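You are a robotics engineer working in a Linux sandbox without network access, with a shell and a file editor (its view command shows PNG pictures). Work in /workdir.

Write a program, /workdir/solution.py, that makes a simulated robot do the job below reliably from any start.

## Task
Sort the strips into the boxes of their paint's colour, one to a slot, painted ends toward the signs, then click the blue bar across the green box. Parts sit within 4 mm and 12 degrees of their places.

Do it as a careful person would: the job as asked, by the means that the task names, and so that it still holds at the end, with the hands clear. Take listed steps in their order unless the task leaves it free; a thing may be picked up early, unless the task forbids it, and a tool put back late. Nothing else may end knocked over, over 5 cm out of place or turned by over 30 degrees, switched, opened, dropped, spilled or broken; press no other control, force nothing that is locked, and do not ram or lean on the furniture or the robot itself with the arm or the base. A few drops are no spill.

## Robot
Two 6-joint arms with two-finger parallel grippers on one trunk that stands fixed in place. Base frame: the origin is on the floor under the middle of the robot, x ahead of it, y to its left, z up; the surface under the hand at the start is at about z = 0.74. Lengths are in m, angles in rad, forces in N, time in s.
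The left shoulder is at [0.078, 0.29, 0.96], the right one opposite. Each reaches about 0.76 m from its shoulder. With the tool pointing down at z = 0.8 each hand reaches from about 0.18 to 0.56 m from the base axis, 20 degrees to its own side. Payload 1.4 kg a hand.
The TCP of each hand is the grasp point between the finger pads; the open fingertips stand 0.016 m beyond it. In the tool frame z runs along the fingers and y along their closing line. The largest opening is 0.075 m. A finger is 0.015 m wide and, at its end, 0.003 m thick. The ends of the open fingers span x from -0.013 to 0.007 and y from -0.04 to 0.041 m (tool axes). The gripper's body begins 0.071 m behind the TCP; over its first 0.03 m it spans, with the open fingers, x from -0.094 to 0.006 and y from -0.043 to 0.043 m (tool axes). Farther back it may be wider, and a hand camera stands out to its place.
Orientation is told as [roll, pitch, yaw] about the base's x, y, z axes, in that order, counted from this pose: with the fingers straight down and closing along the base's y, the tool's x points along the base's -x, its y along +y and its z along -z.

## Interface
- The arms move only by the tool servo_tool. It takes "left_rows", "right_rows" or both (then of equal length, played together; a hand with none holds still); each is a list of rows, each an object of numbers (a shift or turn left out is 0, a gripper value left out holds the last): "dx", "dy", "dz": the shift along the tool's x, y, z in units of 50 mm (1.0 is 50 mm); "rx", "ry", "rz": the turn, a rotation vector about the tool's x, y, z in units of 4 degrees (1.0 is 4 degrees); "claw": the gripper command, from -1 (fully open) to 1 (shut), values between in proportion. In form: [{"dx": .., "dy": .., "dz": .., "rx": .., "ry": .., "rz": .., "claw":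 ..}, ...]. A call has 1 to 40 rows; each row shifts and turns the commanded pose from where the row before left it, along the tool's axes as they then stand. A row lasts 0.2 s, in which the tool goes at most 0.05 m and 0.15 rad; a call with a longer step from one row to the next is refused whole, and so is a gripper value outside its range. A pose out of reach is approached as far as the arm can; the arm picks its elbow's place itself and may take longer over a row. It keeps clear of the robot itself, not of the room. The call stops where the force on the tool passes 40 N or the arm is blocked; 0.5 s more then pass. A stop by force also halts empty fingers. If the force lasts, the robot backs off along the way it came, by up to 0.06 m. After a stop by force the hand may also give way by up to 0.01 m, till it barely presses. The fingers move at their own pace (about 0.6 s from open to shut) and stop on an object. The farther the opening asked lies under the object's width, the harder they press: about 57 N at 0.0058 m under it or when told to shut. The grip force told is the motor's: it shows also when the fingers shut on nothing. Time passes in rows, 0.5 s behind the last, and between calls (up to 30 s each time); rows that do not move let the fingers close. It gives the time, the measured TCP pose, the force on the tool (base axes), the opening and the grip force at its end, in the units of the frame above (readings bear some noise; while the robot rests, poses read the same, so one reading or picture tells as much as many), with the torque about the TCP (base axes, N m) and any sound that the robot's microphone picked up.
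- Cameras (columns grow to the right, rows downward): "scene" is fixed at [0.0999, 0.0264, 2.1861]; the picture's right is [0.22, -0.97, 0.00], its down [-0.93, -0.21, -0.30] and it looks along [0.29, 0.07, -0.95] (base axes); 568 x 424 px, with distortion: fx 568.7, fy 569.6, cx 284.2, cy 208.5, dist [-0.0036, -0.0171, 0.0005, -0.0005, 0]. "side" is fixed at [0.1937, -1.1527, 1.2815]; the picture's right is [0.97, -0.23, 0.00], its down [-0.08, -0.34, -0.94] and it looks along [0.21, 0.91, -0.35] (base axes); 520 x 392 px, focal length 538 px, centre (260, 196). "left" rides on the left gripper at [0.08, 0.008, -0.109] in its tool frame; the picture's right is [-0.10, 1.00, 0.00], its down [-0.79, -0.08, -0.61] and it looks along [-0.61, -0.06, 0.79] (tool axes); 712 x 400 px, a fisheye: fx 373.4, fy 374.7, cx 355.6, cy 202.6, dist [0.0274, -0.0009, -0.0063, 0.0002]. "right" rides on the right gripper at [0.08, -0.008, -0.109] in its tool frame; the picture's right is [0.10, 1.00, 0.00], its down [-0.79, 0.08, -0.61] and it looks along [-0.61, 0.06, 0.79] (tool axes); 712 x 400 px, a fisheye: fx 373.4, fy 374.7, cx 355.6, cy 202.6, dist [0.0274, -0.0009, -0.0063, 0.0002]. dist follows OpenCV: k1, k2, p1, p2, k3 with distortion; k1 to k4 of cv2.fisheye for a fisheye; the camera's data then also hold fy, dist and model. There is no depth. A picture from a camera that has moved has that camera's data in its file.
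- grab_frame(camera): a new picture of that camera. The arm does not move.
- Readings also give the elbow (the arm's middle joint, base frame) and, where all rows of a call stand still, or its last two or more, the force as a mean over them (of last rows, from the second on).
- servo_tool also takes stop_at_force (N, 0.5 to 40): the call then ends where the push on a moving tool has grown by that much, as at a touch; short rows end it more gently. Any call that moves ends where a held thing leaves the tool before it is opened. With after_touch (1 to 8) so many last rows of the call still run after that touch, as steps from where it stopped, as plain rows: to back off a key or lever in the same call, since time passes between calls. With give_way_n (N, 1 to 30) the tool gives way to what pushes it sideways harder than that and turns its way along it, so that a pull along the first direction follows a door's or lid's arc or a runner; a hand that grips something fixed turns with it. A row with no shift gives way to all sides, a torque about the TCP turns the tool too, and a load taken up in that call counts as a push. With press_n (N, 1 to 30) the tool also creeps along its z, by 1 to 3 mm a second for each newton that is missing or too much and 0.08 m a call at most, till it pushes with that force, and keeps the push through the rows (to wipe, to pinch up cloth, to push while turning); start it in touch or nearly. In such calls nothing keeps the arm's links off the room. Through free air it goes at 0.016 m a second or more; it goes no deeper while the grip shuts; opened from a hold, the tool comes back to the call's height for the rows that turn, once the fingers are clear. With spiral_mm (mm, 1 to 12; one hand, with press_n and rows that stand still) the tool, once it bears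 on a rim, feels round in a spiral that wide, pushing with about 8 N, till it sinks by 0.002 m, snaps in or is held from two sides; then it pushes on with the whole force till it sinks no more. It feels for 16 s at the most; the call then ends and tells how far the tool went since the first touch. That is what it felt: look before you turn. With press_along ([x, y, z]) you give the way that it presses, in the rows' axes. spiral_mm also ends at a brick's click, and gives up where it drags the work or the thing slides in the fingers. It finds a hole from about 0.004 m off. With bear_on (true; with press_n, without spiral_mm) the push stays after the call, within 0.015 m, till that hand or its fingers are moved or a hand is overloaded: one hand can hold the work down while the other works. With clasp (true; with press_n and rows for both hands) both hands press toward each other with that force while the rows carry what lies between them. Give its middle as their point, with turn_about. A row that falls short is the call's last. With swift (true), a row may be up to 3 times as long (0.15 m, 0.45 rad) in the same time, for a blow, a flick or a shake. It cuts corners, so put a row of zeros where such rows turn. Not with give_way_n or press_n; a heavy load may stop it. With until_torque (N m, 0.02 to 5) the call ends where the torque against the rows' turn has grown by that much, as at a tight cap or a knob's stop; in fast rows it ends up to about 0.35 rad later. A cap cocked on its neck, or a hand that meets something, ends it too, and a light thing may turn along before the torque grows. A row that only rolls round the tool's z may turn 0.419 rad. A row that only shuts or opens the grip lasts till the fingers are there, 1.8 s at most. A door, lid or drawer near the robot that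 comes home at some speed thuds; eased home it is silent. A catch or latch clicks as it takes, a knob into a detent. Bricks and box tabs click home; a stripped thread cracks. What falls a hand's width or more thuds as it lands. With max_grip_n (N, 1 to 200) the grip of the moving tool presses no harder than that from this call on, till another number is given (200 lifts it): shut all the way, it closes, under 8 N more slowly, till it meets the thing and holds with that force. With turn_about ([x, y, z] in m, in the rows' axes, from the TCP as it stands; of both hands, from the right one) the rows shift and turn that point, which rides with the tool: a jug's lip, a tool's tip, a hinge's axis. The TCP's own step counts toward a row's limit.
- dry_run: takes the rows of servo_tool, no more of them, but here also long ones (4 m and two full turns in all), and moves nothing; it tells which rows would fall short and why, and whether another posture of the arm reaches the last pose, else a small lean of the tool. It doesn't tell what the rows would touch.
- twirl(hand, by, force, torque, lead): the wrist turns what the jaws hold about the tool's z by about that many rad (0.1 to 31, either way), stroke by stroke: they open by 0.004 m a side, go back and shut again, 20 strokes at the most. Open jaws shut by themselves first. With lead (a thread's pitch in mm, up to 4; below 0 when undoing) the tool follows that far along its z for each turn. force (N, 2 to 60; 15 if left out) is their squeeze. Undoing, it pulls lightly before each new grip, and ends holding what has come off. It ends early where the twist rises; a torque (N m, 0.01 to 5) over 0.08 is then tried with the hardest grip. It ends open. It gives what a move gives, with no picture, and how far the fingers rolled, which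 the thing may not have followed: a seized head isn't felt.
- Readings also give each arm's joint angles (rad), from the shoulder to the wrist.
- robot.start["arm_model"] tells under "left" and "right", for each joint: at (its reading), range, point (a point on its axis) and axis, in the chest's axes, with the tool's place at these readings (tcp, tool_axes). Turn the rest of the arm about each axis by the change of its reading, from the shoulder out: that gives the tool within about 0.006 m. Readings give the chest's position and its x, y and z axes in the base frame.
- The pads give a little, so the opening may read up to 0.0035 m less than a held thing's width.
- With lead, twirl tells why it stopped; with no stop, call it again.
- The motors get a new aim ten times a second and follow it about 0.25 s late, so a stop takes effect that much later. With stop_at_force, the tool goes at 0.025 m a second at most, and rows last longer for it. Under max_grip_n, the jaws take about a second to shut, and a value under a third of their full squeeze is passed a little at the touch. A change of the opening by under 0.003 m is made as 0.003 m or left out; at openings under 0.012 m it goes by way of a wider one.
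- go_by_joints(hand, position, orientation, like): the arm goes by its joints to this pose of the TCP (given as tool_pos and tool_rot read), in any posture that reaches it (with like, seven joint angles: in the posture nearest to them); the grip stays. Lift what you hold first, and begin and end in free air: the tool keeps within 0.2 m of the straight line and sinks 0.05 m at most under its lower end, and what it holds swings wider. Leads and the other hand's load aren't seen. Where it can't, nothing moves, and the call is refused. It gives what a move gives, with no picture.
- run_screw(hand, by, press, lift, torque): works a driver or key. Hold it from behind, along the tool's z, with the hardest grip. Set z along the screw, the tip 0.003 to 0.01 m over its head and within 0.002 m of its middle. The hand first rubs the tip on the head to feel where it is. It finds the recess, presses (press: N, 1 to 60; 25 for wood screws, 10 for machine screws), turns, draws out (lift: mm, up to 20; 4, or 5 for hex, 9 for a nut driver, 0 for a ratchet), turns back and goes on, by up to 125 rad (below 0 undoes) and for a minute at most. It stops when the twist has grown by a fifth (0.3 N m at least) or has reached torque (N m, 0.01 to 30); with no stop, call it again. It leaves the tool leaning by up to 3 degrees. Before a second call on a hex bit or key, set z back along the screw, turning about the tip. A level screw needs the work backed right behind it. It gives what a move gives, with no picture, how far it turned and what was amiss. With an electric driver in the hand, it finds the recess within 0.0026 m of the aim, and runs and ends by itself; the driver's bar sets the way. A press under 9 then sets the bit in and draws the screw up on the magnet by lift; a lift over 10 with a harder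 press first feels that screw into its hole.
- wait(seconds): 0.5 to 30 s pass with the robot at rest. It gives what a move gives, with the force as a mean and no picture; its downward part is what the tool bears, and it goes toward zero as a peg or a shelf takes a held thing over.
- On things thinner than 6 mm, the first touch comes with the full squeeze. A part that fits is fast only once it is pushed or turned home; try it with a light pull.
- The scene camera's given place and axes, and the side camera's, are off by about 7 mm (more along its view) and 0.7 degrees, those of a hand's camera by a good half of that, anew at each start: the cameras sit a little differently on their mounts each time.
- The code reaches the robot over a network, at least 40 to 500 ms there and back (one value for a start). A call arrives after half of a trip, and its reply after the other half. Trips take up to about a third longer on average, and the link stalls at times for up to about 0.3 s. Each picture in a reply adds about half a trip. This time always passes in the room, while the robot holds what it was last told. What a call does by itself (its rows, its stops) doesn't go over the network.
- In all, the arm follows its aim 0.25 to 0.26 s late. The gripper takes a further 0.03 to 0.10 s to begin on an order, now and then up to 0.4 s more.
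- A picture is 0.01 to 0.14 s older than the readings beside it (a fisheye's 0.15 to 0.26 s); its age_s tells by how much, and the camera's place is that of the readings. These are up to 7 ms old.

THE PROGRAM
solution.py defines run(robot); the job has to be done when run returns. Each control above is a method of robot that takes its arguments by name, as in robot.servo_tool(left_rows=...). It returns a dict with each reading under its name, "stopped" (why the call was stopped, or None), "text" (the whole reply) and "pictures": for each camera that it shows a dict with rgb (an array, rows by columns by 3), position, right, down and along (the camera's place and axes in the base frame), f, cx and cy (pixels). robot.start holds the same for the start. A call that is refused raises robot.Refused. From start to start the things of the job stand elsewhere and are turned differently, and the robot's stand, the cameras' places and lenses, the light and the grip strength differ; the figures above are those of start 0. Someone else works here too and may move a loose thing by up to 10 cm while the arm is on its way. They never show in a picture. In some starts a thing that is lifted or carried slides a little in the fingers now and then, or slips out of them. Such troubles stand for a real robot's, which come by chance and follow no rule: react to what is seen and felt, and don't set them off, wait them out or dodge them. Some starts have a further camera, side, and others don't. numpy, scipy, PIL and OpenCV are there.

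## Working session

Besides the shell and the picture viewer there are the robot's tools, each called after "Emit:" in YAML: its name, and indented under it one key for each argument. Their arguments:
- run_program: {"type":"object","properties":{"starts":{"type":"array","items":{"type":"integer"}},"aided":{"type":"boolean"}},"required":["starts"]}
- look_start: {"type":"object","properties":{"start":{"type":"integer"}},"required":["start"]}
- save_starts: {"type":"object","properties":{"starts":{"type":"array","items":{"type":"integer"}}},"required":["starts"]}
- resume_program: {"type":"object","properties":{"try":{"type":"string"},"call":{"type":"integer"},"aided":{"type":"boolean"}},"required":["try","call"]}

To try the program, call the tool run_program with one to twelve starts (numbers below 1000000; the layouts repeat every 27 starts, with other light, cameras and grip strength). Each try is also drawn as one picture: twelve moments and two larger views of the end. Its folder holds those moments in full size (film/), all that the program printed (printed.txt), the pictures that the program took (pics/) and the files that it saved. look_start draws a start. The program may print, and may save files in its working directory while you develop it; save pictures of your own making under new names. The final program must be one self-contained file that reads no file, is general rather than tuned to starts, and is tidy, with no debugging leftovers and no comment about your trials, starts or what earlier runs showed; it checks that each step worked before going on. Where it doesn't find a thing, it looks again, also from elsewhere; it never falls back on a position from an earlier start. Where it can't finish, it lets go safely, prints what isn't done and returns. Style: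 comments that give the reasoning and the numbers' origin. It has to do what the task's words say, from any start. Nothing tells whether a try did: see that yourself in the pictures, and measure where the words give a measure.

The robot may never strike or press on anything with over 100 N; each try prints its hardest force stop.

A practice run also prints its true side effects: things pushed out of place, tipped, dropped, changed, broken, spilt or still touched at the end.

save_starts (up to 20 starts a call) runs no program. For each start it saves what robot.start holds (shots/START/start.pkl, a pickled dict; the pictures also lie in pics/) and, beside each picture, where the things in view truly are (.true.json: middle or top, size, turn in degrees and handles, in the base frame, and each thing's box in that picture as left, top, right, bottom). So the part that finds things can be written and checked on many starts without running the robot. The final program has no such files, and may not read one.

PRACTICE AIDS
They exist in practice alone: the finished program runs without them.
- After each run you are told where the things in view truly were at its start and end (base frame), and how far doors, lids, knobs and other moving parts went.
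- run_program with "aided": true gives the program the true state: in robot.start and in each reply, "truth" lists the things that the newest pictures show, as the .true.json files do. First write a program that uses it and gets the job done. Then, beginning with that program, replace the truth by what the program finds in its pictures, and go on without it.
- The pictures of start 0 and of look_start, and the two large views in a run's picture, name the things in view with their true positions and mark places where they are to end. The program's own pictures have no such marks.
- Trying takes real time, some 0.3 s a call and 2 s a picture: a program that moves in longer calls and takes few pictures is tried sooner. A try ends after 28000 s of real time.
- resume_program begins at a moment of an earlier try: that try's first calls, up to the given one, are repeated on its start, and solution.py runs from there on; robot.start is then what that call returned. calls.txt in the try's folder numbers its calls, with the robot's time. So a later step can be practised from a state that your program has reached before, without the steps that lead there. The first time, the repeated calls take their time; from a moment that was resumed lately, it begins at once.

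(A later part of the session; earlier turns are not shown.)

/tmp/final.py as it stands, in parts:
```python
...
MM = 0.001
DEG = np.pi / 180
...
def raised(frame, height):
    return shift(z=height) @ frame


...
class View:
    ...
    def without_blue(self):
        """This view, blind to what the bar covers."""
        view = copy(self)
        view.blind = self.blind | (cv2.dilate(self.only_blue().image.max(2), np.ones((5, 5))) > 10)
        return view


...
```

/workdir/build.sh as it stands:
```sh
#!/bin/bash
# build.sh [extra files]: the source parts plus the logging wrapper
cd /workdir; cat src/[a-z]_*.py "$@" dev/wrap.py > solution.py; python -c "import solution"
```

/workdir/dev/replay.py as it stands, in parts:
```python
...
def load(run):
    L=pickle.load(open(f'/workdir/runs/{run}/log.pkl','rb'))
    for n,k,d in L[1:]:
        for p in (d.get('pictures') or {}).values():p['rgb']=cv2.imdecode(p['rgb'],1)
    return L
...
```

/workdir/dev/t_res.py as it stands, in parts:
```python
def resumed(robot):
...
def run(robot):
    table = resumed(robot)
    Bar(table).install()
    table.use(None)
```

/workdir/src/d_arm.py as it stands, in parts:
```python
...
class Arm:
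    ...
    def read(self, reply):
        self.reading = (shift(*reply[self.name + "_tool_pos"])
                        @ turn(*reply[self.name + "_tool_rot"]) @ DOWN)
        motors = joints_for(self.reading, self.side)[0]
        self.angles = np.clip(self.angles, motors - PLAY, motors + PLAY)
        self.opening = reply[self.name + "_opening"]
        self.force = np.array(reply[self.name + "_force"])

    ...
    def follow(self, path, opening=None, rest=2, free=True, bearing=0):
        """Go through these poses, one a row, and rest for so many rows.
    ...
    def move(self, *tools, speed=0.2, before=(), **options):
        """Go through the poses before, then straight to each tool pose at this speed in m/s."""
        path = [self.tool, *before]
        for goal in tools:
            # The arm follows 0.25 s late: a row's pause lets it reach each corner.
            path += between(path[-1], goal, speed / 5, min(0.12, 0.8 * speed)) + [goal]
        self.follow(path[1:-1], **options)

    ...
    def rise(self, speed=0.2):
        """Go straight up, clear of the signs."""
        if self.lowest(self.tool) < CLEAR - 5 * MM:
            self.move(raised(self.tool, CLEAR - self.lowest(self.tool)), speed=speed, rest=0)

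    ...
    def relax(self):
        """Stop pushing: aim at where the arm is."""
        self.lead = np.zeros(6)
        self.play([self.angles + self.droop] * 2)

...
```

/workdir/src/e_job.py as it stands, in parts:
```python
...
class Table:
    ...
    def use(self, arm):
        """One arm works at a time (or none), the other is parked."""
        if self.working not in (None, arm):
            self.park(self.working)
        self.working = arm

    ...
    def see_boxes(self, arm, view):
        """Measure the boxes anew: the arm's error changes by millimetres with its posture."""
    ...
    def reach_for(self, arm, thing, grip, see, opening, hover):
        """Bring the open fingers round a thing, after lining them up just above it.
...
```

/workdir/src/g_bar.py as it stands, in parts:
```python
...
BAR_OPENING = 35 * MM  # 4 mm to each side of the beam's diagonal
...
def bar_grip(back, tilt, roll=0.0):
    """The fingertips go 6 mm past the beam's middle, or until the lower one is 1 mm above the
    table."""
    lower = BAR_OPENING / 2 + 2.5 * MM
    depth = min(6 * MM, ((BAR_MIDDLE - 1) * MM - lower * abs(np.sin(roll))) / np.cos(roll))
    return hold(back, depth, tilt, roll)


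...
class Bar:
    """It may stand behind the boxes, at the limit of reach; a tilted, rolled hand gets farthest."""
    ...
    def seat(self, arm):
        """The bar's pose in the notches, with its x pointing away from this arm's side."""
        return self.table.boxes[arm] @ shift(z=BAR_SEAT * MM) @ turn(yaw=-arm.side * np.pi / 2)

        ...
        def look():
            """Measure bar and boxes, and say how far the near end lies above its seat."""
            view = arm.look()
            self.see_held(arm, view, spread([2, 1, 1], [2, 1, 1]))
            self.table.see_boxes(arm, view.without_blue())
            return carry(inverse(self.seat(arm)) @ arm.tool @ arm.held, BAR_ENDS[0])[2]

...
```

View /workdir/v/a.png

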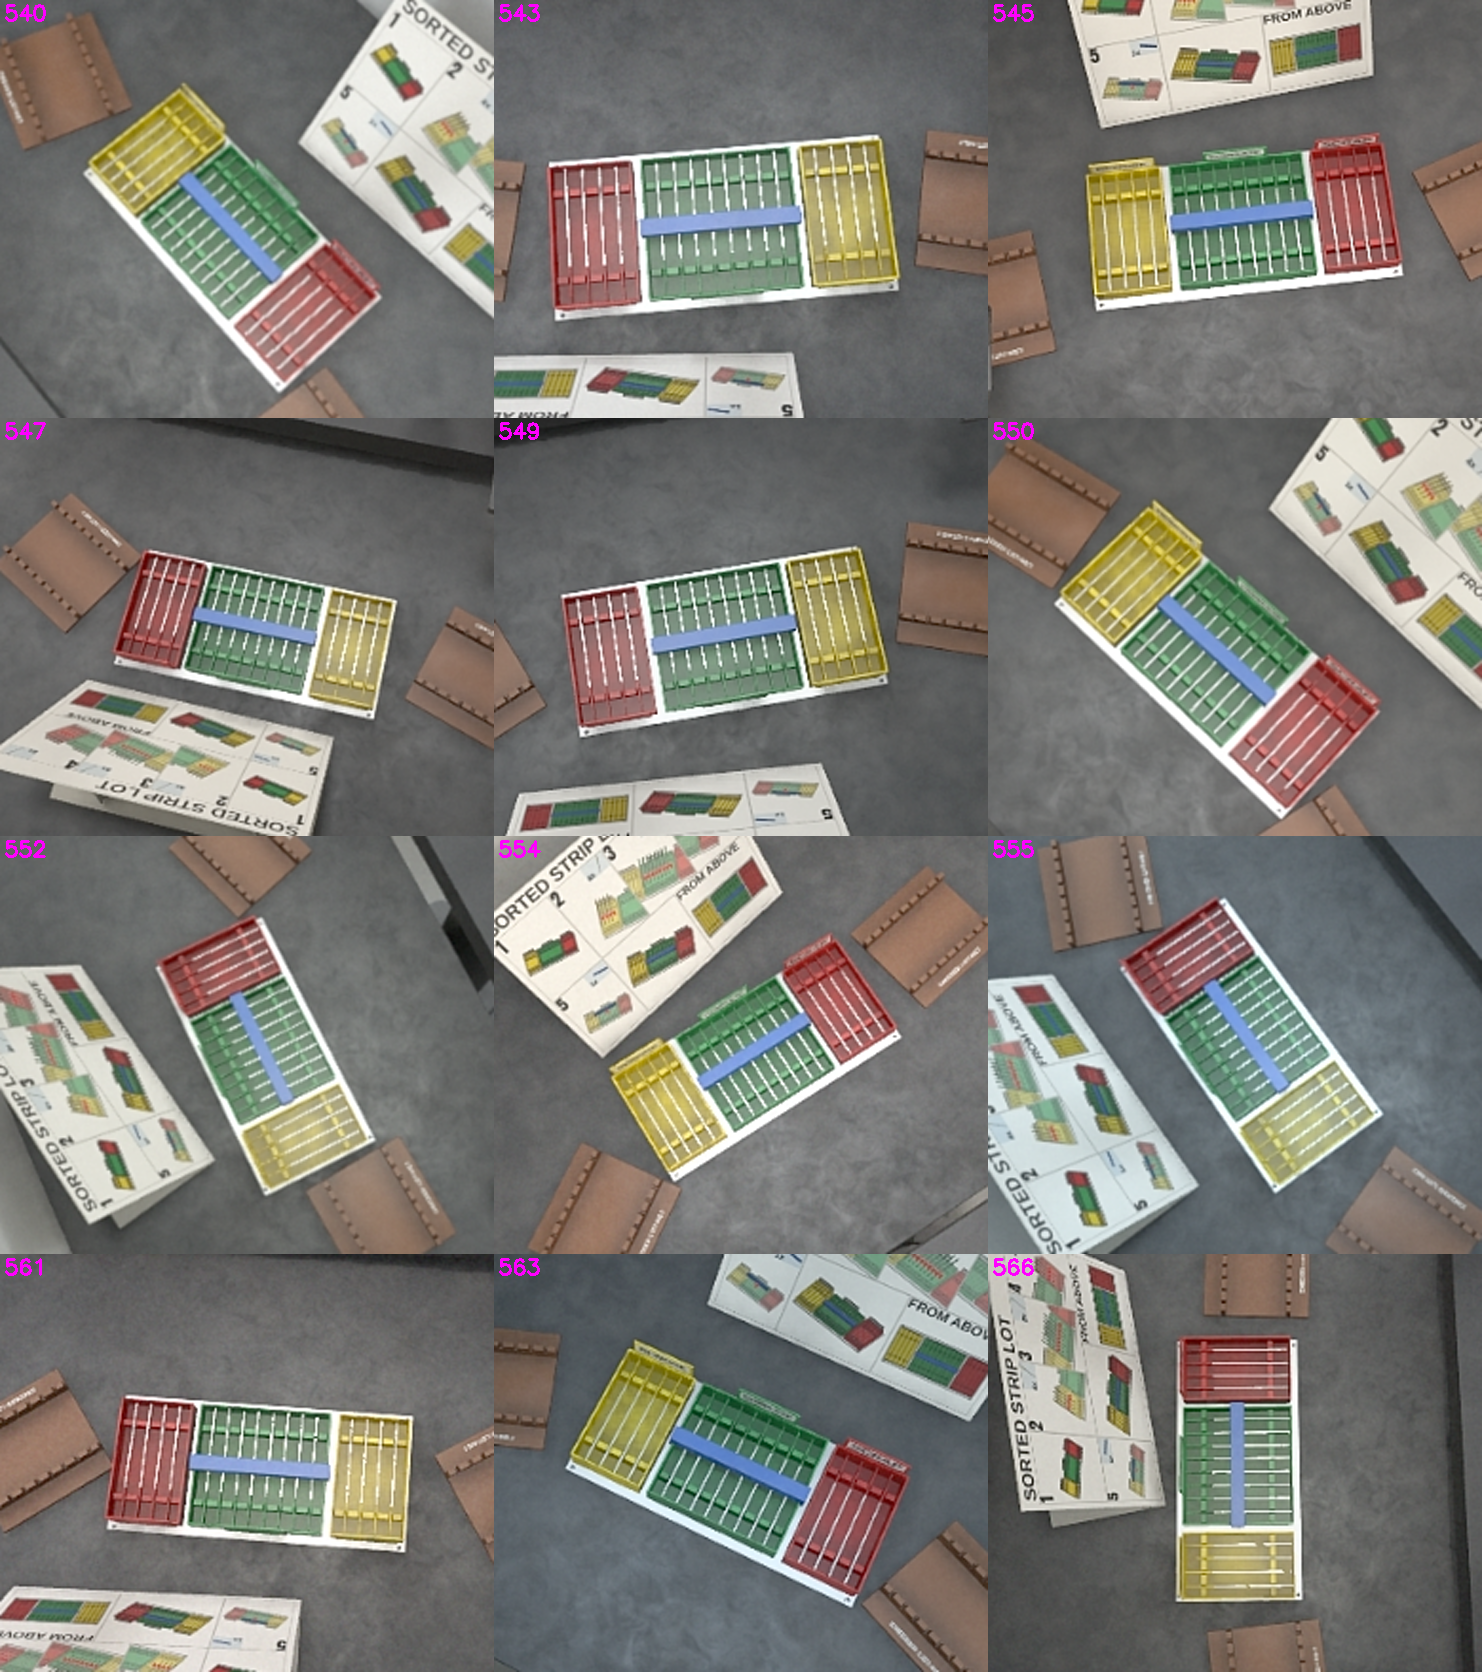

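```bash
cd /workdir && for s in 540:148:152 561:165:176 566:143:148; do IFS=: read a b c <<<$s; echo == $a; awk -v b=$b -v c=$c '{n=substr($1,2)+0} n>=b&&n<=c' runs/042_start$a/notes.txt | grep -vE 'fit:(see_lying|find)|t90|t-90|t180' | cut -c1-150; done
```

```text
== 540
[148 855] fit:overviews 0.71 [ -8.03 -21.36   3.26   0.01   0.02 -47.11] [498.34  32.93 748.99]
[148 855] < find_board [array([0., 0., 0.]), array([ 708.5955, -108.941 ,  740.5745])] 687.75
[149 855] fit:overviews 0.7 [ -7.93 -21.37   2.8    0.01   0.02 -47.11] [498.44  32.91 748.53]
[149 855] spot blue [696. 308.] 42.0 0.76
[149 855] bar:find 0.73 [-4.93 -0.72 -0.01  0.    0.01 10.63] [692.81 304.17 755.99]
[149 855] > fetch left [692.81 304.17 755.99] [-47.2    2.35  11.04]
[149 855] > take left [692.81 304.17 755.99] [-47.2    2.35  11.04]
[150 870] bar:see_lying 0.0 [ 0.31 -0.07  0.47 -0.   -1.36  6.72] [693.09 304.33 756.46]
[150 870] bar:see_lying 0.0 [ 0.19 -0.06  0.42 -0.   -2.01  7.87] [693.   304.26 756.41]
[150 870] TROUBLE see_lying it is not where it was
[151 877] fit:overviews 0.69 [ -7.87 -21.38   2.63   0.01   0.02 -47.07] [498.5   32.9  748.35]
[151 877] spot blue [759. 254.] 38.0 0.72
[151 877] bar:find 0.76 [-3.75  0.57 -0.    0.    0.01  2.79] [755.7  252.14 756.  ]
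[151 877] > fetch left [755.7  252.14 756.  ] [-83.4    3.97  10.35]
[151 877] > take left [755.7  252.14 756.  ] [-83.4    3.97  10.35]
[152 890] bar:see_lying 0.88 [  7.63   0.26  -1.23   0.   -11.89  -1.07] [761.53 257.06 754.77]
[152 890] bar:see_lying 0.88 [  8.02   0.19  -1.39   0.02 -12.72  -0.83] [761.89 257.24 754.61]
== 561
[165 972] fit:see_boxes 0.86 [-0.53 -0.63 -0.6   1.41  1.21 -0.66] [521.54  84.8  744.68]
[166 979] fit:see_boxes 0.89 [ 0.68 -0.52  1.25 -2.36 -0.82  0.25] [522.21  84.26 745.93]
[166 979] seated 0.99
[167 985] fit:overviews 0.82 [-5.32  2.91 -1.01  0.03 -0.02 29.13] [516.78  85.45 743.92]
[167 985] < find_board [array([0., 0., 0.]), array([711.0917, -57.733 , 745.4567])] 707.92
[168 985] fit:overviews 0.82 [-5.34  2.92 -1.12  0.03 -0.02 29.16] [516.75  85.46 743.82]
[168 985] spot blue [816. 398.] 18.0 0.85
[168 985] bar:find 0.82 [-4.15 -0.14 -0.    0.   -0.    1.52] [812.1  396.58 756.  ]
[168 985] > drag [812.1  396.58 756.  ] left [724.96 370.75 777.4 ] [-0.02 -0.01 -0.  ] 6
[169 996] bar:see_lying 0.48 [ -0.57 -18.7    1.44   0.    -5.72 -31.65] [817.36 378.63 757.44]
[169 996] bar:see_lying 0.51 [ -3.52 -19.17   0.97   0.02  -7.09 -31.32] [814.7  377.27 756.97]
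[169 996] TROUBLE see_lying it is not where it was
[170 1004] fit:overviews 0.82 [-5.31  2.93 -0.92  0.03 -0.02 29.12] [516.79  85.48 744.02]
[170 1004] spot blue [759. 347.] 16.0 0.86
[170 1004] bar:find 0.99 [-2.62 -0.31 -0.    0.    0.    6.79] [756.57 345.98 756.  ]
[170 1004] > fetch left [756.57 345.98 756.  ] [-75.17   0.    10.64]
[170 1004] > take left [756.57 345.98 756.  ] [-75.17   0.    10.64]
[171 1018] bar:see_lying 0.87 [  3.28   9.36  -0.17  -0.   -15.52  -1.51] [757.07 355.88 755.83]
[171 1018] bar:see_lying 0.87 [  3.6    9.35  -0.3   -0.01 -16.34  -1.77] [757.38 355.96 755.7 ]
[172 1024] bar:see_lying 0.93 [-0.63  0.28 -0.57 -0.    8.95 -0.93] [756.71 356.06 755.12]
[172 1024] bar:see_lying 0.92 [ 2.43  9.66 -0.67 -0.01 -6.14 -2.74] [756.17 355.93 755.32]
[173 1032] bar:see_lying 0.92 [ 0.05 -0.32 -0.12 -0.   -1.61 -0.03] [756.85 355.77 755.  ]
[173 1032] bar:see_lying 0.92 [ 2.94  9.32 -0.97 -0.01 -8.84 -2.64] [756.75 355.75 755.02]
[173 1041] STOP stopped in row 2 (left hand): the held thing left the tool; the commanded pose is now the measured one []
[173 1041] TROUBLE play the left hand has lost what it held
[174 1046] fit:overviews 0.82 [-5.28  2.92 -0.82  0.03 -0.02 29.13] [516.82  85.47 744.12]
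[174 1046] spot blue [759. 344.] 14.0 0.86
[174 1046] bar:find 0.96 [-1.71  0.17 -0.01  0.    0.    0.29] [757.3  343.75 755.99]
[174 1046] > fetch left [757.3  343.75 755.99] [-84.29   1.7   10.75]
[174 1046] > take left [757.3  343.75 755.99] [-84.29   1.7   10.75]
[175 1058] bar:see_lying 0.93 [ 0.98  8.77 -0.81 -0.   -8.07 -2.83] [756.13 352.5  755.19]
[175 1058] bar:see_lying 0.93 [ 1.12  8.76 -0.87 -0.02 -8.39 -2.75] [756.27 352.52 755.12]
[176 1063] bar:see_lying 0.89 [ 2.8   0.39 -0.28  0.   -7.35  3.56] [758.9  353.57 754.87]
[176 1063] bar:see_lying 0.89 [  4.04   9.12  -1.17   0.01 -15.99   0.94] [759.   353.58 754.82]
== 566
[143 770] fit:see_boxes 0.82 [-0.78 -0.2  -0.3  -1.49  1.86 -0.08] [509.54 109.45 745.22]
[143 770] seated 1.0
[144 776] fit:overviews 0.85 [ -3.54  -0.01  10.44   0.02   0.   -44.42] [506.91 106.12 756.36]
[144 776] < find_board [array([0., 0., 0.]), array([680.3042, -32.0989, 737.3214])] 632.84
[145 776] fit:overviews 0.85 [ -3.52   0.04  10.3    0.01   0.   -44.46] [506.93 106.17 756.22]
[145 776] spot blue [705. 368.] 54.0 0.82
[145 776] bar:find 0.86 [-2.88  0.52 -0.   -0.    0.    0.05] [702.89 365.97 756.  ]
[145 776] > fetch left [702.89 365.97 756.  ] [-60.38   3.53  10.86]
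[145 776] > take left [702.89 365.97 756.  ] [-60.38   3.53  10.86]
[146 793] bar:see_lying 0.0 [-0.12  0.2  -0.96 -0.    3.31 -6.5 ] [702.65 365.99 755.04]
[146 793] bar:see_lying 0.0 [  0.08  -0.48  -1.22  -0.     8.87 -12.19] [703.32 365.75 754.78]
[146 793] TROUBLE see_lying it is not where it was
[147 800] fit:overviews 0.86 [ -3.53   0.    10.01   0.02   0.   -44.65] [506.92 106.13 755.94]
[147 800] spot blue [768. 311.] 38.0 0.81
[147 800] bar:find 0.86 [-0.86  0.75 -0.   -0.    0.   -7.12] [766.85 311.06 756.  ]
[147 800] > fetch left [766.85 311.06 756.  ] [-84.29   3.36  10.36]
[147 800] > take left [766.85 311.06 756.  ] [-84.29   3.36  10.36]
[148 812] bar:see_lying 0.95 [  7.19   2.53  -0.88   0.   -14.44  17.56] [771.01 317.45 755.11]
[148 812] bar:see_lying 0.94 [  7.54   2.48  -1.01   0.01 -15.16  17.9 ] [771.32 317.62 754.98]
```

```bash
cd /workdir && ls dev | tr '\n' ' '; grep -il 'pull' dev/*.py; python - <<'E'
import pickle
L=pickle.load(open('runs/042_start543/log.pkl','rb'))
for i,(n,k,d) in enumerate(L):
    if d.get('heard'): print(i,d['text']); 
print(len(L))
E
tail -30 runs/042_start543/notes.txt | cut -c1-150; cat dev/t_res.py
```

```text
ba.py bar_views.pkl base0.py boxviews.pkl cap.py ends.py ev.pkl fin.py fing.pkl fing.py fing0.py fing2.py geo.py har.py kin.py lay.pkl lay.py lay2.py lay3.py lay4.pkl lay4.py lying.pkl lying_res.pkl n.sh obs.pkl obs.py obs2.py obs3.py ov.py p_fric.py p_ik.py rack.py rackviews.pkl replay.py rp.py s.sh scenes.pkl se.py show.py stand2.py stand3.py stand4.py stand5.py stand6.py t1.py t10.py t11.py t12.py t13.py t14.py t14b.py t15.py t16.py t17.py t18.py t19.py t2.py t20.py t21.py t22.py t23.py t24.py t24s.py t25.py t26.py t27.py t28.py t29.py t3.py t30.py t31.py t32.py t33.py t34.py t35.py t36.py t37.py t38.py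 t39.py t4.py t40.py t41.py t42.py t43.py t44.py t45.py t46.py t47.py t48.py t49.py t5.py t50.py t51.py t52.py t6.py t7.py t8.py t9.py t_bar.py t_drag.py t_drag2.py t_flat.py t_fp.py t_fp2.py t_go.py t_lay.py t_res.py t_run.py t_tip.py track.pkl track2.pkl trk.py votes.pkl wrap.py 640 time: 818.3
left_tool_pos: [0.5079, -0.0755, 0.8164]
left_tool_rot: [-0.031, -0.491, -0.614]
left_force: [-4.8, 2.3, 22.8]
left_moment: [0.21, 0.14, -0.01]
left_opening: 0.0
left_grasp_force: 41.4
left_joint angles: [0.695, 1.127, 0.0, 0.78, 0.742, 1.578, 0.072]
left_elbow: [0.259, 0.1349, 1.073]
right_tool_pos: [0.2374, -0.4568, 0.978]
right_tool_rot: [0.004, 0.021, 0.049]
right_force: [0.9, 0.6, -0.6]
right_moment: [-0.01, -0.03, -0.04]
right_opening: 0.0749
right_grasp_force: 0.0
right_joint angles: [-0.604, 0.007, 0.0, 1.829, 1.323, 1.581, -0.653]
right_elbow: [0.0781, -0.313, 1.2239]
left joints allow a turn about the tool's z of: [2.094, -1.92]
chest position: [-0.0006, -0.0, 0.9599]
chest axes: [[1.0, 0.0, 0.0005], [0.0, 1.0, -0.0001], [-0.0005, 0.0001, 1.0]]
heard: snap
645
[167 770] fit:see_lying 0.56 [ -0.24   1.33   6.87  -0.   -26.21   3.99] [ 315.47 -171.67  762.87]
[167 770] bar:see_lying t180 0.56 [ -0.51   0.57   6.82  -0.   -22.54  -4.98] [ 314.72 -171.4   762.82]
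[167 770] fit:see_lying 0.5 [ -1.62   0.83   7.78  -0.01 -20.61  -3.68] [ 314.98 -170.29  763.79]
[167 770] bar:see_lying t180 0.5 [ -0.83   0.56   7.04  -0.01 -21.35  -5.62] [ 314.71 -171.07  763.04]
[168 772] bar:see_lying 0.82 [-0.15 -0.39 -0.47  0.    0.15 -0.17] [ 314.28 -175.2   760.74]
[168 772] bar:see_lying 0.82 [  3.31   0.14   4.72   0.01 -21.89   1.73] [ 314.27 -175.22  760.72]
[168 772] fit:see_lying 0.67 [  4.77  -4.44  -0.87  -0.   -17.61   3.46] [ 310.21 -180.11  760.45]
[168 772] bar:see_lying t90 0.54 [  5.22  -4.85  -1.44  -0.   -16.5   -1.23] [ 309.8  -180.58  759.89]
[168 772] fit:see_lying 0.67 [  8.26  -3.9    4.43  -0.01 -39.73   5.4 ] [ 310.2  -180.15  760.43]
[168 772] bar:see_lying t90 0.54 [  8.73  -4.3    3.86  -0.02 -38.63   0.73] [ 309.8  -180.61  759.87]
[168 772] fit:see_lying 0.65 [  5.19   2.9   -1.09   0.   -18.75  -1.89] [ 317.55 -180.56  760.23]
[168 772] bar:see_lying t-90 0.6 [  5.68   2.42  -1.58  -0.   -17.8   -7.2 ] [ 317.07 -181.06  759.76]
[168 772] fit:see_lying 0.32 [-5.22  3.59 -1.79  0.   -7.51 11.46] [ 317.77 -166.7   754.21]
[168 772] bar:see_lying t-90 0.32 [-4.91  2.88 -2.84 -0.    0.55  5.77] [ 317.05 -167.01  753.16]
[168 772] fit:see_lying 0.62 [  3.33   0.35  -2.88   0.   -26.59   3.2 ] [ 315.01 -178.73  758.41]
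[168 772] bar:see_lying t180 0.62 [  4.06  -0.39  -3.52   0.   -26.55  -4.1 ] [ 314.26 -179.47  757.79]
[168 772] fit:see_lying 0.62 [  6.85   0.9    2.38   0.01 -48.7    5.27] [ 315.01 -178.76  758.39]
[168 772] bar:see_lying t180 0.62 [  7.68   0.16   1.72   0.02 -48.96  -2.23] [ 314.27 -179.58  757.72]
[168 778] > lay left 0.0
[169 782] bar:see_held 0.97 [-0.34  0.11  0.24  5.96  3.85 -1.17] [509.95 -43.95 820.76]
[169 782] fit:see_boxes 0.84 [ 1.9   1.03 -0.12 -4.58  2.4  -2.24] [513.04 -47.89 747.64]
[170 784] bar:see_held 0.94 [ 0.2  -0.   -0.17  6.02  0.09  0.06] [512.18 -43.76 814.06]
[170 784] fit:see_boxes 0.85 [-0.24  0.11 -0.69 -0.32  0.57 -1.08] [512.8  -47.8  746.95]
[171 788] bar:see_held 0.84 [ 0.32 -0.16 -0.11  3.15 -1.9  -1.99] [512.52 -41.97 792.1 ]
[171 788] fit:see_boxes 0.8 [-0.18  0.15 -0.2  -0.58 -0.38  0.17] [512.61 -47.66 746.74]
[171 798] > click left 0
[172 802] fit:see_boxes 0.9 [ 1.17 -2.33  1.34  2.86 -2.49  3.36] [513.84 -49.93 748.12]
[172 802] bar:click 0.92 [  1.74   0.26   0.23  -5.03 -14.7   -6.4 ] [513.95 -51.25 784.67]
[172 818] SOUND heard snap
[172 818] < press True [512.07 -48.02 803.92] [-4.8  2.3 22.8]


def resumed(robot):
    start = dict(robot.wait(seconds=0.5))
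    for name, side in (("left", 1), ("right", -1)):
        p = start[name + "_tool_pos"]
        if p[2] < 0.9:
            M = (turn(*start[name + "_tool_rot"]) @ DOWN)[:3, :3]
            d = M.T @ [0, 0, 0.4]
            robot.servo_tool(**{name + "_rows": [dict(dx=d[0], dy=d[1], dz=d[2])] * 4})
        robot.go_by_joints(hand=name, position=[0.25, 0.46 * side, 0.98], orientation=[0, 0, 0], like=[-0.6 , 0.047, 0.0, 1.78, 1.307, 1.585, -0.574])
    start = dict(robot.wait(seconds=0.5))
    start["pictures"] = {n: robot.grab_frame(camera=n)["pictures"][n] for n in ("left", "right")}
    robot.start = start
    _LOG[0] = ("start", {}, start); del _LOG[1:]; _Proxy.npic = 0
    table = Table(robot)
    for arm in table.arms:
        arm.aim = shift(0.25, 0.46 * arm.side, 0.98) @ DOWN
    table.waiting = {arm: {} for arm in table.arms}
    global RACK_SEEN
    RACK_SEEN = 0.8
    table.survey()
    table.placed = [y for slots in BOX_SLOTS.values() for y in slots]
    return table


def run(robot):
    table = resumed(robot)
    Bar(table).install()
    table.use(None)
```

```bash
cd /workdir && tail -3 runs/042_start543/calls.txt && python - <<'E'
s=open('dev/t_res.py').read()
s=s[:s.index('def run(robot)')]+'''def run(robot):
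    table = resumed(robot)
    job = Bar(table); arm = table.arms[0]
    for back in (70, -10):
        grip = bar_grip(back * MM, 22 * DEG)
        see = lambda view, last: (table.see_boxes(arm, view.without_blue()), job.seat(arm))[1]
        table.reach_for(arm, job.seat(arm), raised(grip, 4 * MM), see, BAR_OPENING, 20 * MM)
        arm.grip(0, rest=4)
        start = arm.tool; print('back', back, 'opening', round(arm.opening * 1000, 1), 'F', arm.force)
        for k in range(1, 9):
            arm.follow([raised(start, 1.5 * k * MM)], rest=2, free=False)
            print(k * 1.5, 'rose', round((arm.tool - start)[2, 3] * 1000, 1), 'F', arm.force, 'open', round(arm.opening * 1000, 1))
            if arm.force[2] < -8: break
        arm.look(); arm.move(start, speed=0.02, free=False); arm.relax(); arm.grip(BAR_OPENING); arm.rise()
    table.use(None)
'''
open('dev/t_pull.py','w').write(s)
E
./build.sh dev/t_pull.py
```

```text
642 820.6 s servo_tool
643 825.8 s servo_tool
644 825.9 s grab_frame
```

Emit:
resume_program:
  try: "042_start543"
  call: 643
  aided: true

```text
start 543: the program ran to its end; ended at 953 s after 66 calls; force stops 0; side effects: none; picture: runs/043_start543/film.png
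truly, at the start (base frame, m): yellow-tipped strip middle [0.533, 0.373, 0.766], turned -103.0 degrees; green-tipped strip middle [0.528, 0.351, 0.766], turned -103.0 degrees; green-tipped strip middle [0.523, 0.33, 0.766], turned 77.0 degrees; yellow-tipped strip middle [0.518, 0.308, 0.766], turned -103.0 degrees; green-tipped strip middle [0.513, 0.287, 0.766], turned -103.0 degrees; yellow-tipped strip middle [0.508, 0.265, 0.766], turned 77.0 degrees; yellow-tipped strip middle [0.503, 0.244, 0.766], turned -103.0 degrees; green-tipped strip middle [0.498, 0.223, 0.766], turned -103.0 degrees; green-tipped strip middle [0.491, -0.346, 0.766], turned -101.0 degrees; red-tipped strip middle [0.487, -0.368, 0.766], turned 79.0 degrees; green-tipped strip middle [0.483, -0.389, 0.766], turned -101.0 degrees; green-tipped strip middle [0.479, -0.411, 0.766], turned -101.0 degrees; red-tipped strip middle [0.474, -0.432, 0.766], turned -101.0 degrees; red-tipped strip middle [0.47, -0.454, 0.766], turned -101.0 degrees; green-tipped strip middle [0.466, -0.476, 0.766], turned 79.0 degrees; red-tipped strip middle [0.462, -0.497, 0.766], turned -101.0 degrees
truly, at the end (base frame, m): yellow-tipped strip middle [0.511, 0.136, 0.766], turned -90.0 degrees; green-tipped strip middle [0.509, 0.017, 0.766], turned -90.0 degrees; green-tipped strip middle [0.509, -0.05, 0.766], turned -90.0 degrees; yellow-tipped strip middle [0.509, 0.114, 0.766], turned -90.0 degrees; green-tipped strip middle [0.511, -0.005, 0.766], turned -90.0 degrees; yellow-tipped strip middle [0.51, 0.07, 0.766], turned -90.0 degrees; yellow-tipped strip middle [0.509, 0.092, 0.766], turned -90.0 degrees; green-tipped strip middle [0.509, -0.027, 0.766], turned -90.0 degrees; green-tipped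 strip middle [0.511, -0.137, 0.766], turned -90.0 degrees; red-tipped strip middle [0.511, -0.19, 0.766], turned -90.0 degrees; green-tipped strip middle [0.511, -0.115, 0.766], turned -90.0 degrees; green-tipped strip middle [0.51, -0.093, 0.766], turned -90.0 degrees; red-tipped strip middle [0.509, -0.256, 0.766], turned -90.0 degrees; red-tipped strip middle [0.511, -0.234, 0.766], turned -90.0 degrees; green-tipped strip middle [0.511, -0.071, 0.766], turned -90.0 degrees; red-tipped strip middle [0.511, -0.212, 0.766], turned -90.0 degrees
back 70 opening 20.9 F [ 3.6 -3.5  0.1]
1.5 rose 0.8 F [-3.8 -0.5 -8.2] open 20.9
Traceback (most recent call last):
  File "solution.py", line 1991, in run
    p = _Proxy(robot); _run(p); p.grab_frame(camera='scene')
                       ~~~~^^^
  File "solution.py", line 1903, in run
    table.reach_for(arm, job.seat(arm), raised(grip, 4 * MM), see, BAR_OPENING, 20 * MM)
    ~~~~~~~~~~~~~~~^^^^^^^^^^^^^^^^^^^^^^^^^^^^^^^^^^^^^^^^^^^^^^^^^^^^^^^^^^^^^^^^^^^^^
  File "solution.py", line 1197, in reach_for
    raise Trouble("a thing lies out of reach")
<run_path>.Trouble: a thing lies out of reach
```

```bash
cd /workdir && sed -i 's/job = Bar(table); arm = table.arms\[0\]/job = Bar(table)/; s/for back in (70, -10):/for arm, back in zip(table.arms, (70, 70)):/; s/if arm.force\[2\] < -8: break/if arm.force[2] < -11: break/' dev/t_pull.py && ./build.sh dev/t_pull.py
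```

```text
(no output)
```

Emit:
resume_program:
  try: "042_start543"
  call: 643
  aided: true

```text
start 543: the program ran to its end; ended at 972 s after 86 calls; force stops 0; side effects: none; picture: runs/044_start543/film.png
truly, at the start (base frame, m): yellow-tipped strip middle [0.533, 0.373, 0.766], turned -103.0 degrees; green-tipped strip middle [0.528, 0.351, 0.766], turned -103.0 degrees; green-tipped strip middle [0.523, 0.33, 0.766], turned 77.0 degrees; yellow-tipped strip middle [0.518, 0.308, 0.766], turned -103.0 degrees; green-tipped strip middle [0.513, 0.287, 0.766], turned -103.0 degrees; yellow-tipped strip middle [0.508, 0.265, 0.766], turned 77.0 degrees; yellow-tipped strip middle [0.503, 0.244, 0.766], turned -103.0 degrees; green-tipped strip middle [0.498, 0.223, 0.766], turned -103.0 degrees; green-tipped strip middle [0.491, -0.346, 0.766], turned -101.0 degrees; red-tipped strip middle [0.487, -0.368, 0.766], turned 79.0 degrees; green-tipped strip middle [0.483, -0.389, 0.766], turned -101.0 degrees; green-tipped strip middle [0.479, -0.411, 0.766], turned -101.0 degrees; red-tipped strip middle [0.474, -0.432, 0.766], turned -101.0 degrees; red-tipped strip middle [0.47, -0.454, 0.766], turned -101.0 degrees; green-tipped strip middle [0.466, -0.476, 0.766], turned 79.0 degrees; red-tipped strip middle [0.462, -0.497, 0.766], turned -101.0 degrees
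truly, at the end (base frame, m): yellow-tipped strip middle [0.511, 0.136, 0.766], turned -90.0 degrees; green-tipped strip middle [0.509, 0.017, 0.766], turned -90.0 degrees; green-tipped strip middle [0.509, -0.05, 0.766], turned -90.0 degrees; yellow-tipped strip middle [0.509, 0.114, 0.766], turned -90.0 degrees; green-tipped strip middle [0.511, -0.005, 0.766], turned -90.0 degrees; yellow-tipped strip middle [0.51, 0.07, 0.766], turned -90.0 degrees; yellow-tipped strip middle [0.509, 0.092, 0.766], turned -90.0 degrees; green-tipped strip middle [0.509, -0.027, 0.766], turned -90.0 degrees; green-tipped strip middle [0.511, -0.137, 0.766], turned -90.0 degrees; red-tipped strip middle [0.511, -0.19, 0.766], turned -90.0 degrees; green-tipped strip middle [0.511, -0.115, 0.766], turned -90.0 degrees; green-tipped strip middle [0.51, -0.093, 0.766], turned -90.0 degrees; red-tipped strip middle [0.509, -0.256, 0.766], turned -90.0 degrees; red-tipped strip middle [0.511, -0.234, 0.766], turned -90.0 degrees; green-tipped strip middle [0.511, -0.071, 0.766], turned -90.0 degrees; red-tipped strip middle [0.511, -0.212, 0.766], turned -90.0 degrees
back 70 opening 20.9 F [ 2.1 -1.8  2.5]
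1.5 rose 1.8 F [-8.   2.3 -5. ] open 20.9
3.0 rose 2.3 F [-2.   0.2 -6.8] open 20.9
4.5 rose 2.6 F [-0.1 -0.3 -5.7] open 20.9
6.0 rose 2.9 F [ -6.5   3.3 -11.3] open 20.9
back 70 opening 20.9 F [ 0.8  1.1 -0.5]
1.5 rose 1.9 F [-6.1 -0.8 -7.7] open 20.9
3.0 rose 1.6 F [-2.6 -0.8 -5.9] open 20.9
4.5 rose 1.6 F [ 5.4  2.5 -4.3] open 20.9
6.0 rose 5.8 F [ 4.7  0.2 -0.8] open 20.9
7.5 rose 7.4 F [ 0.2 -0.2 -2.9] open 20.9
9.0 rose 10.1 F [-0.5 -0.3 -1.6] open 20.9
10.5 rose 10.4 F [ 3.5  1.2 -1.4] open 20.9
12.0 rose 11.0 F [ 4.7  1.5 -1.3] open 20.9
```

```bash
cd /workdir && grep -E 'SOUND|STOP|TROUBLE' runs/044_start543/notes.txt; tail -8 runs/044_start543/notes.txt | cut -c1-140; python - <<'E'
import pickle
L=pickle.load(open('runs/044_start543/log.pkl','rb'))
n=0
for i,(nm,k,d) in enumerate(L):
    if d.get('pictures'): n+=1
print(n)
for nm,k,d in L[-22:]:
    print(nm,[x for x in k],d['right_tool_pos'],d['right_force'],d['right_moment'],d['right_opening'],d.get('heard'))
E
ls runs/044_start543/pics | tail -8
```

```text
[21 958] SOUND heard pop
[15 911] search 0.94
[16 913] search 0.92
[16 913] < calibrate [ 42.27  44.69 -57.06  86.32 -11.97 -72.8 ] [  6.34  17.35 -32.5   -0.73  19.33 -49.69]
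[17 923] fit:see_boxes 0.83 [ 0.68  2.72  0.07 -7.2  -0.08  0.94] [513.6  -48.03 747.08]
[18 928] fit:see_boxes 0.82 [ 0.19 -0.25 -0.56 -2.37 -0.12  0.8 ] [513.8  -48.28 746.52]
[20 949] fit:see_boxes 0.75 [ 2.15 -4.19  0.56  8.34  0.74 -6.91] [514.77 -51.96 746.12]
[21 951] fit:see_boxes 0.71 [-1.44  2.02 -0.33  1.53  1.7   5.19] [513.28 -49.97 745.82]
[21 958] SOUND heard pop
24
servo_tool ['right_rows'] [0.5119, -0.1279, 0.8345] [-4.7, -0.5, 0.2] [-0.03, 0.02, -0.03] 0.035 None
servo_tool ['right_rows'] [0.5106, -0.1279, 0.8146] [-0.1, -0.5, 0.7] [-0.01, 0.02, 0.02] 0.035 None
765_right.json
765_right.png
768_right.json
768_right.png
778_right.json
778_right.png
784_scene.json
784_scene.pngTraceback (most recent call last):
  File "<stdin>", line 8, in <module>
KeyError: 'right_tool_pos'
```

```bash
cd /workdir && ./build.sh && cmp solution.py old/sol_042.py
```

```text
(no output)
```

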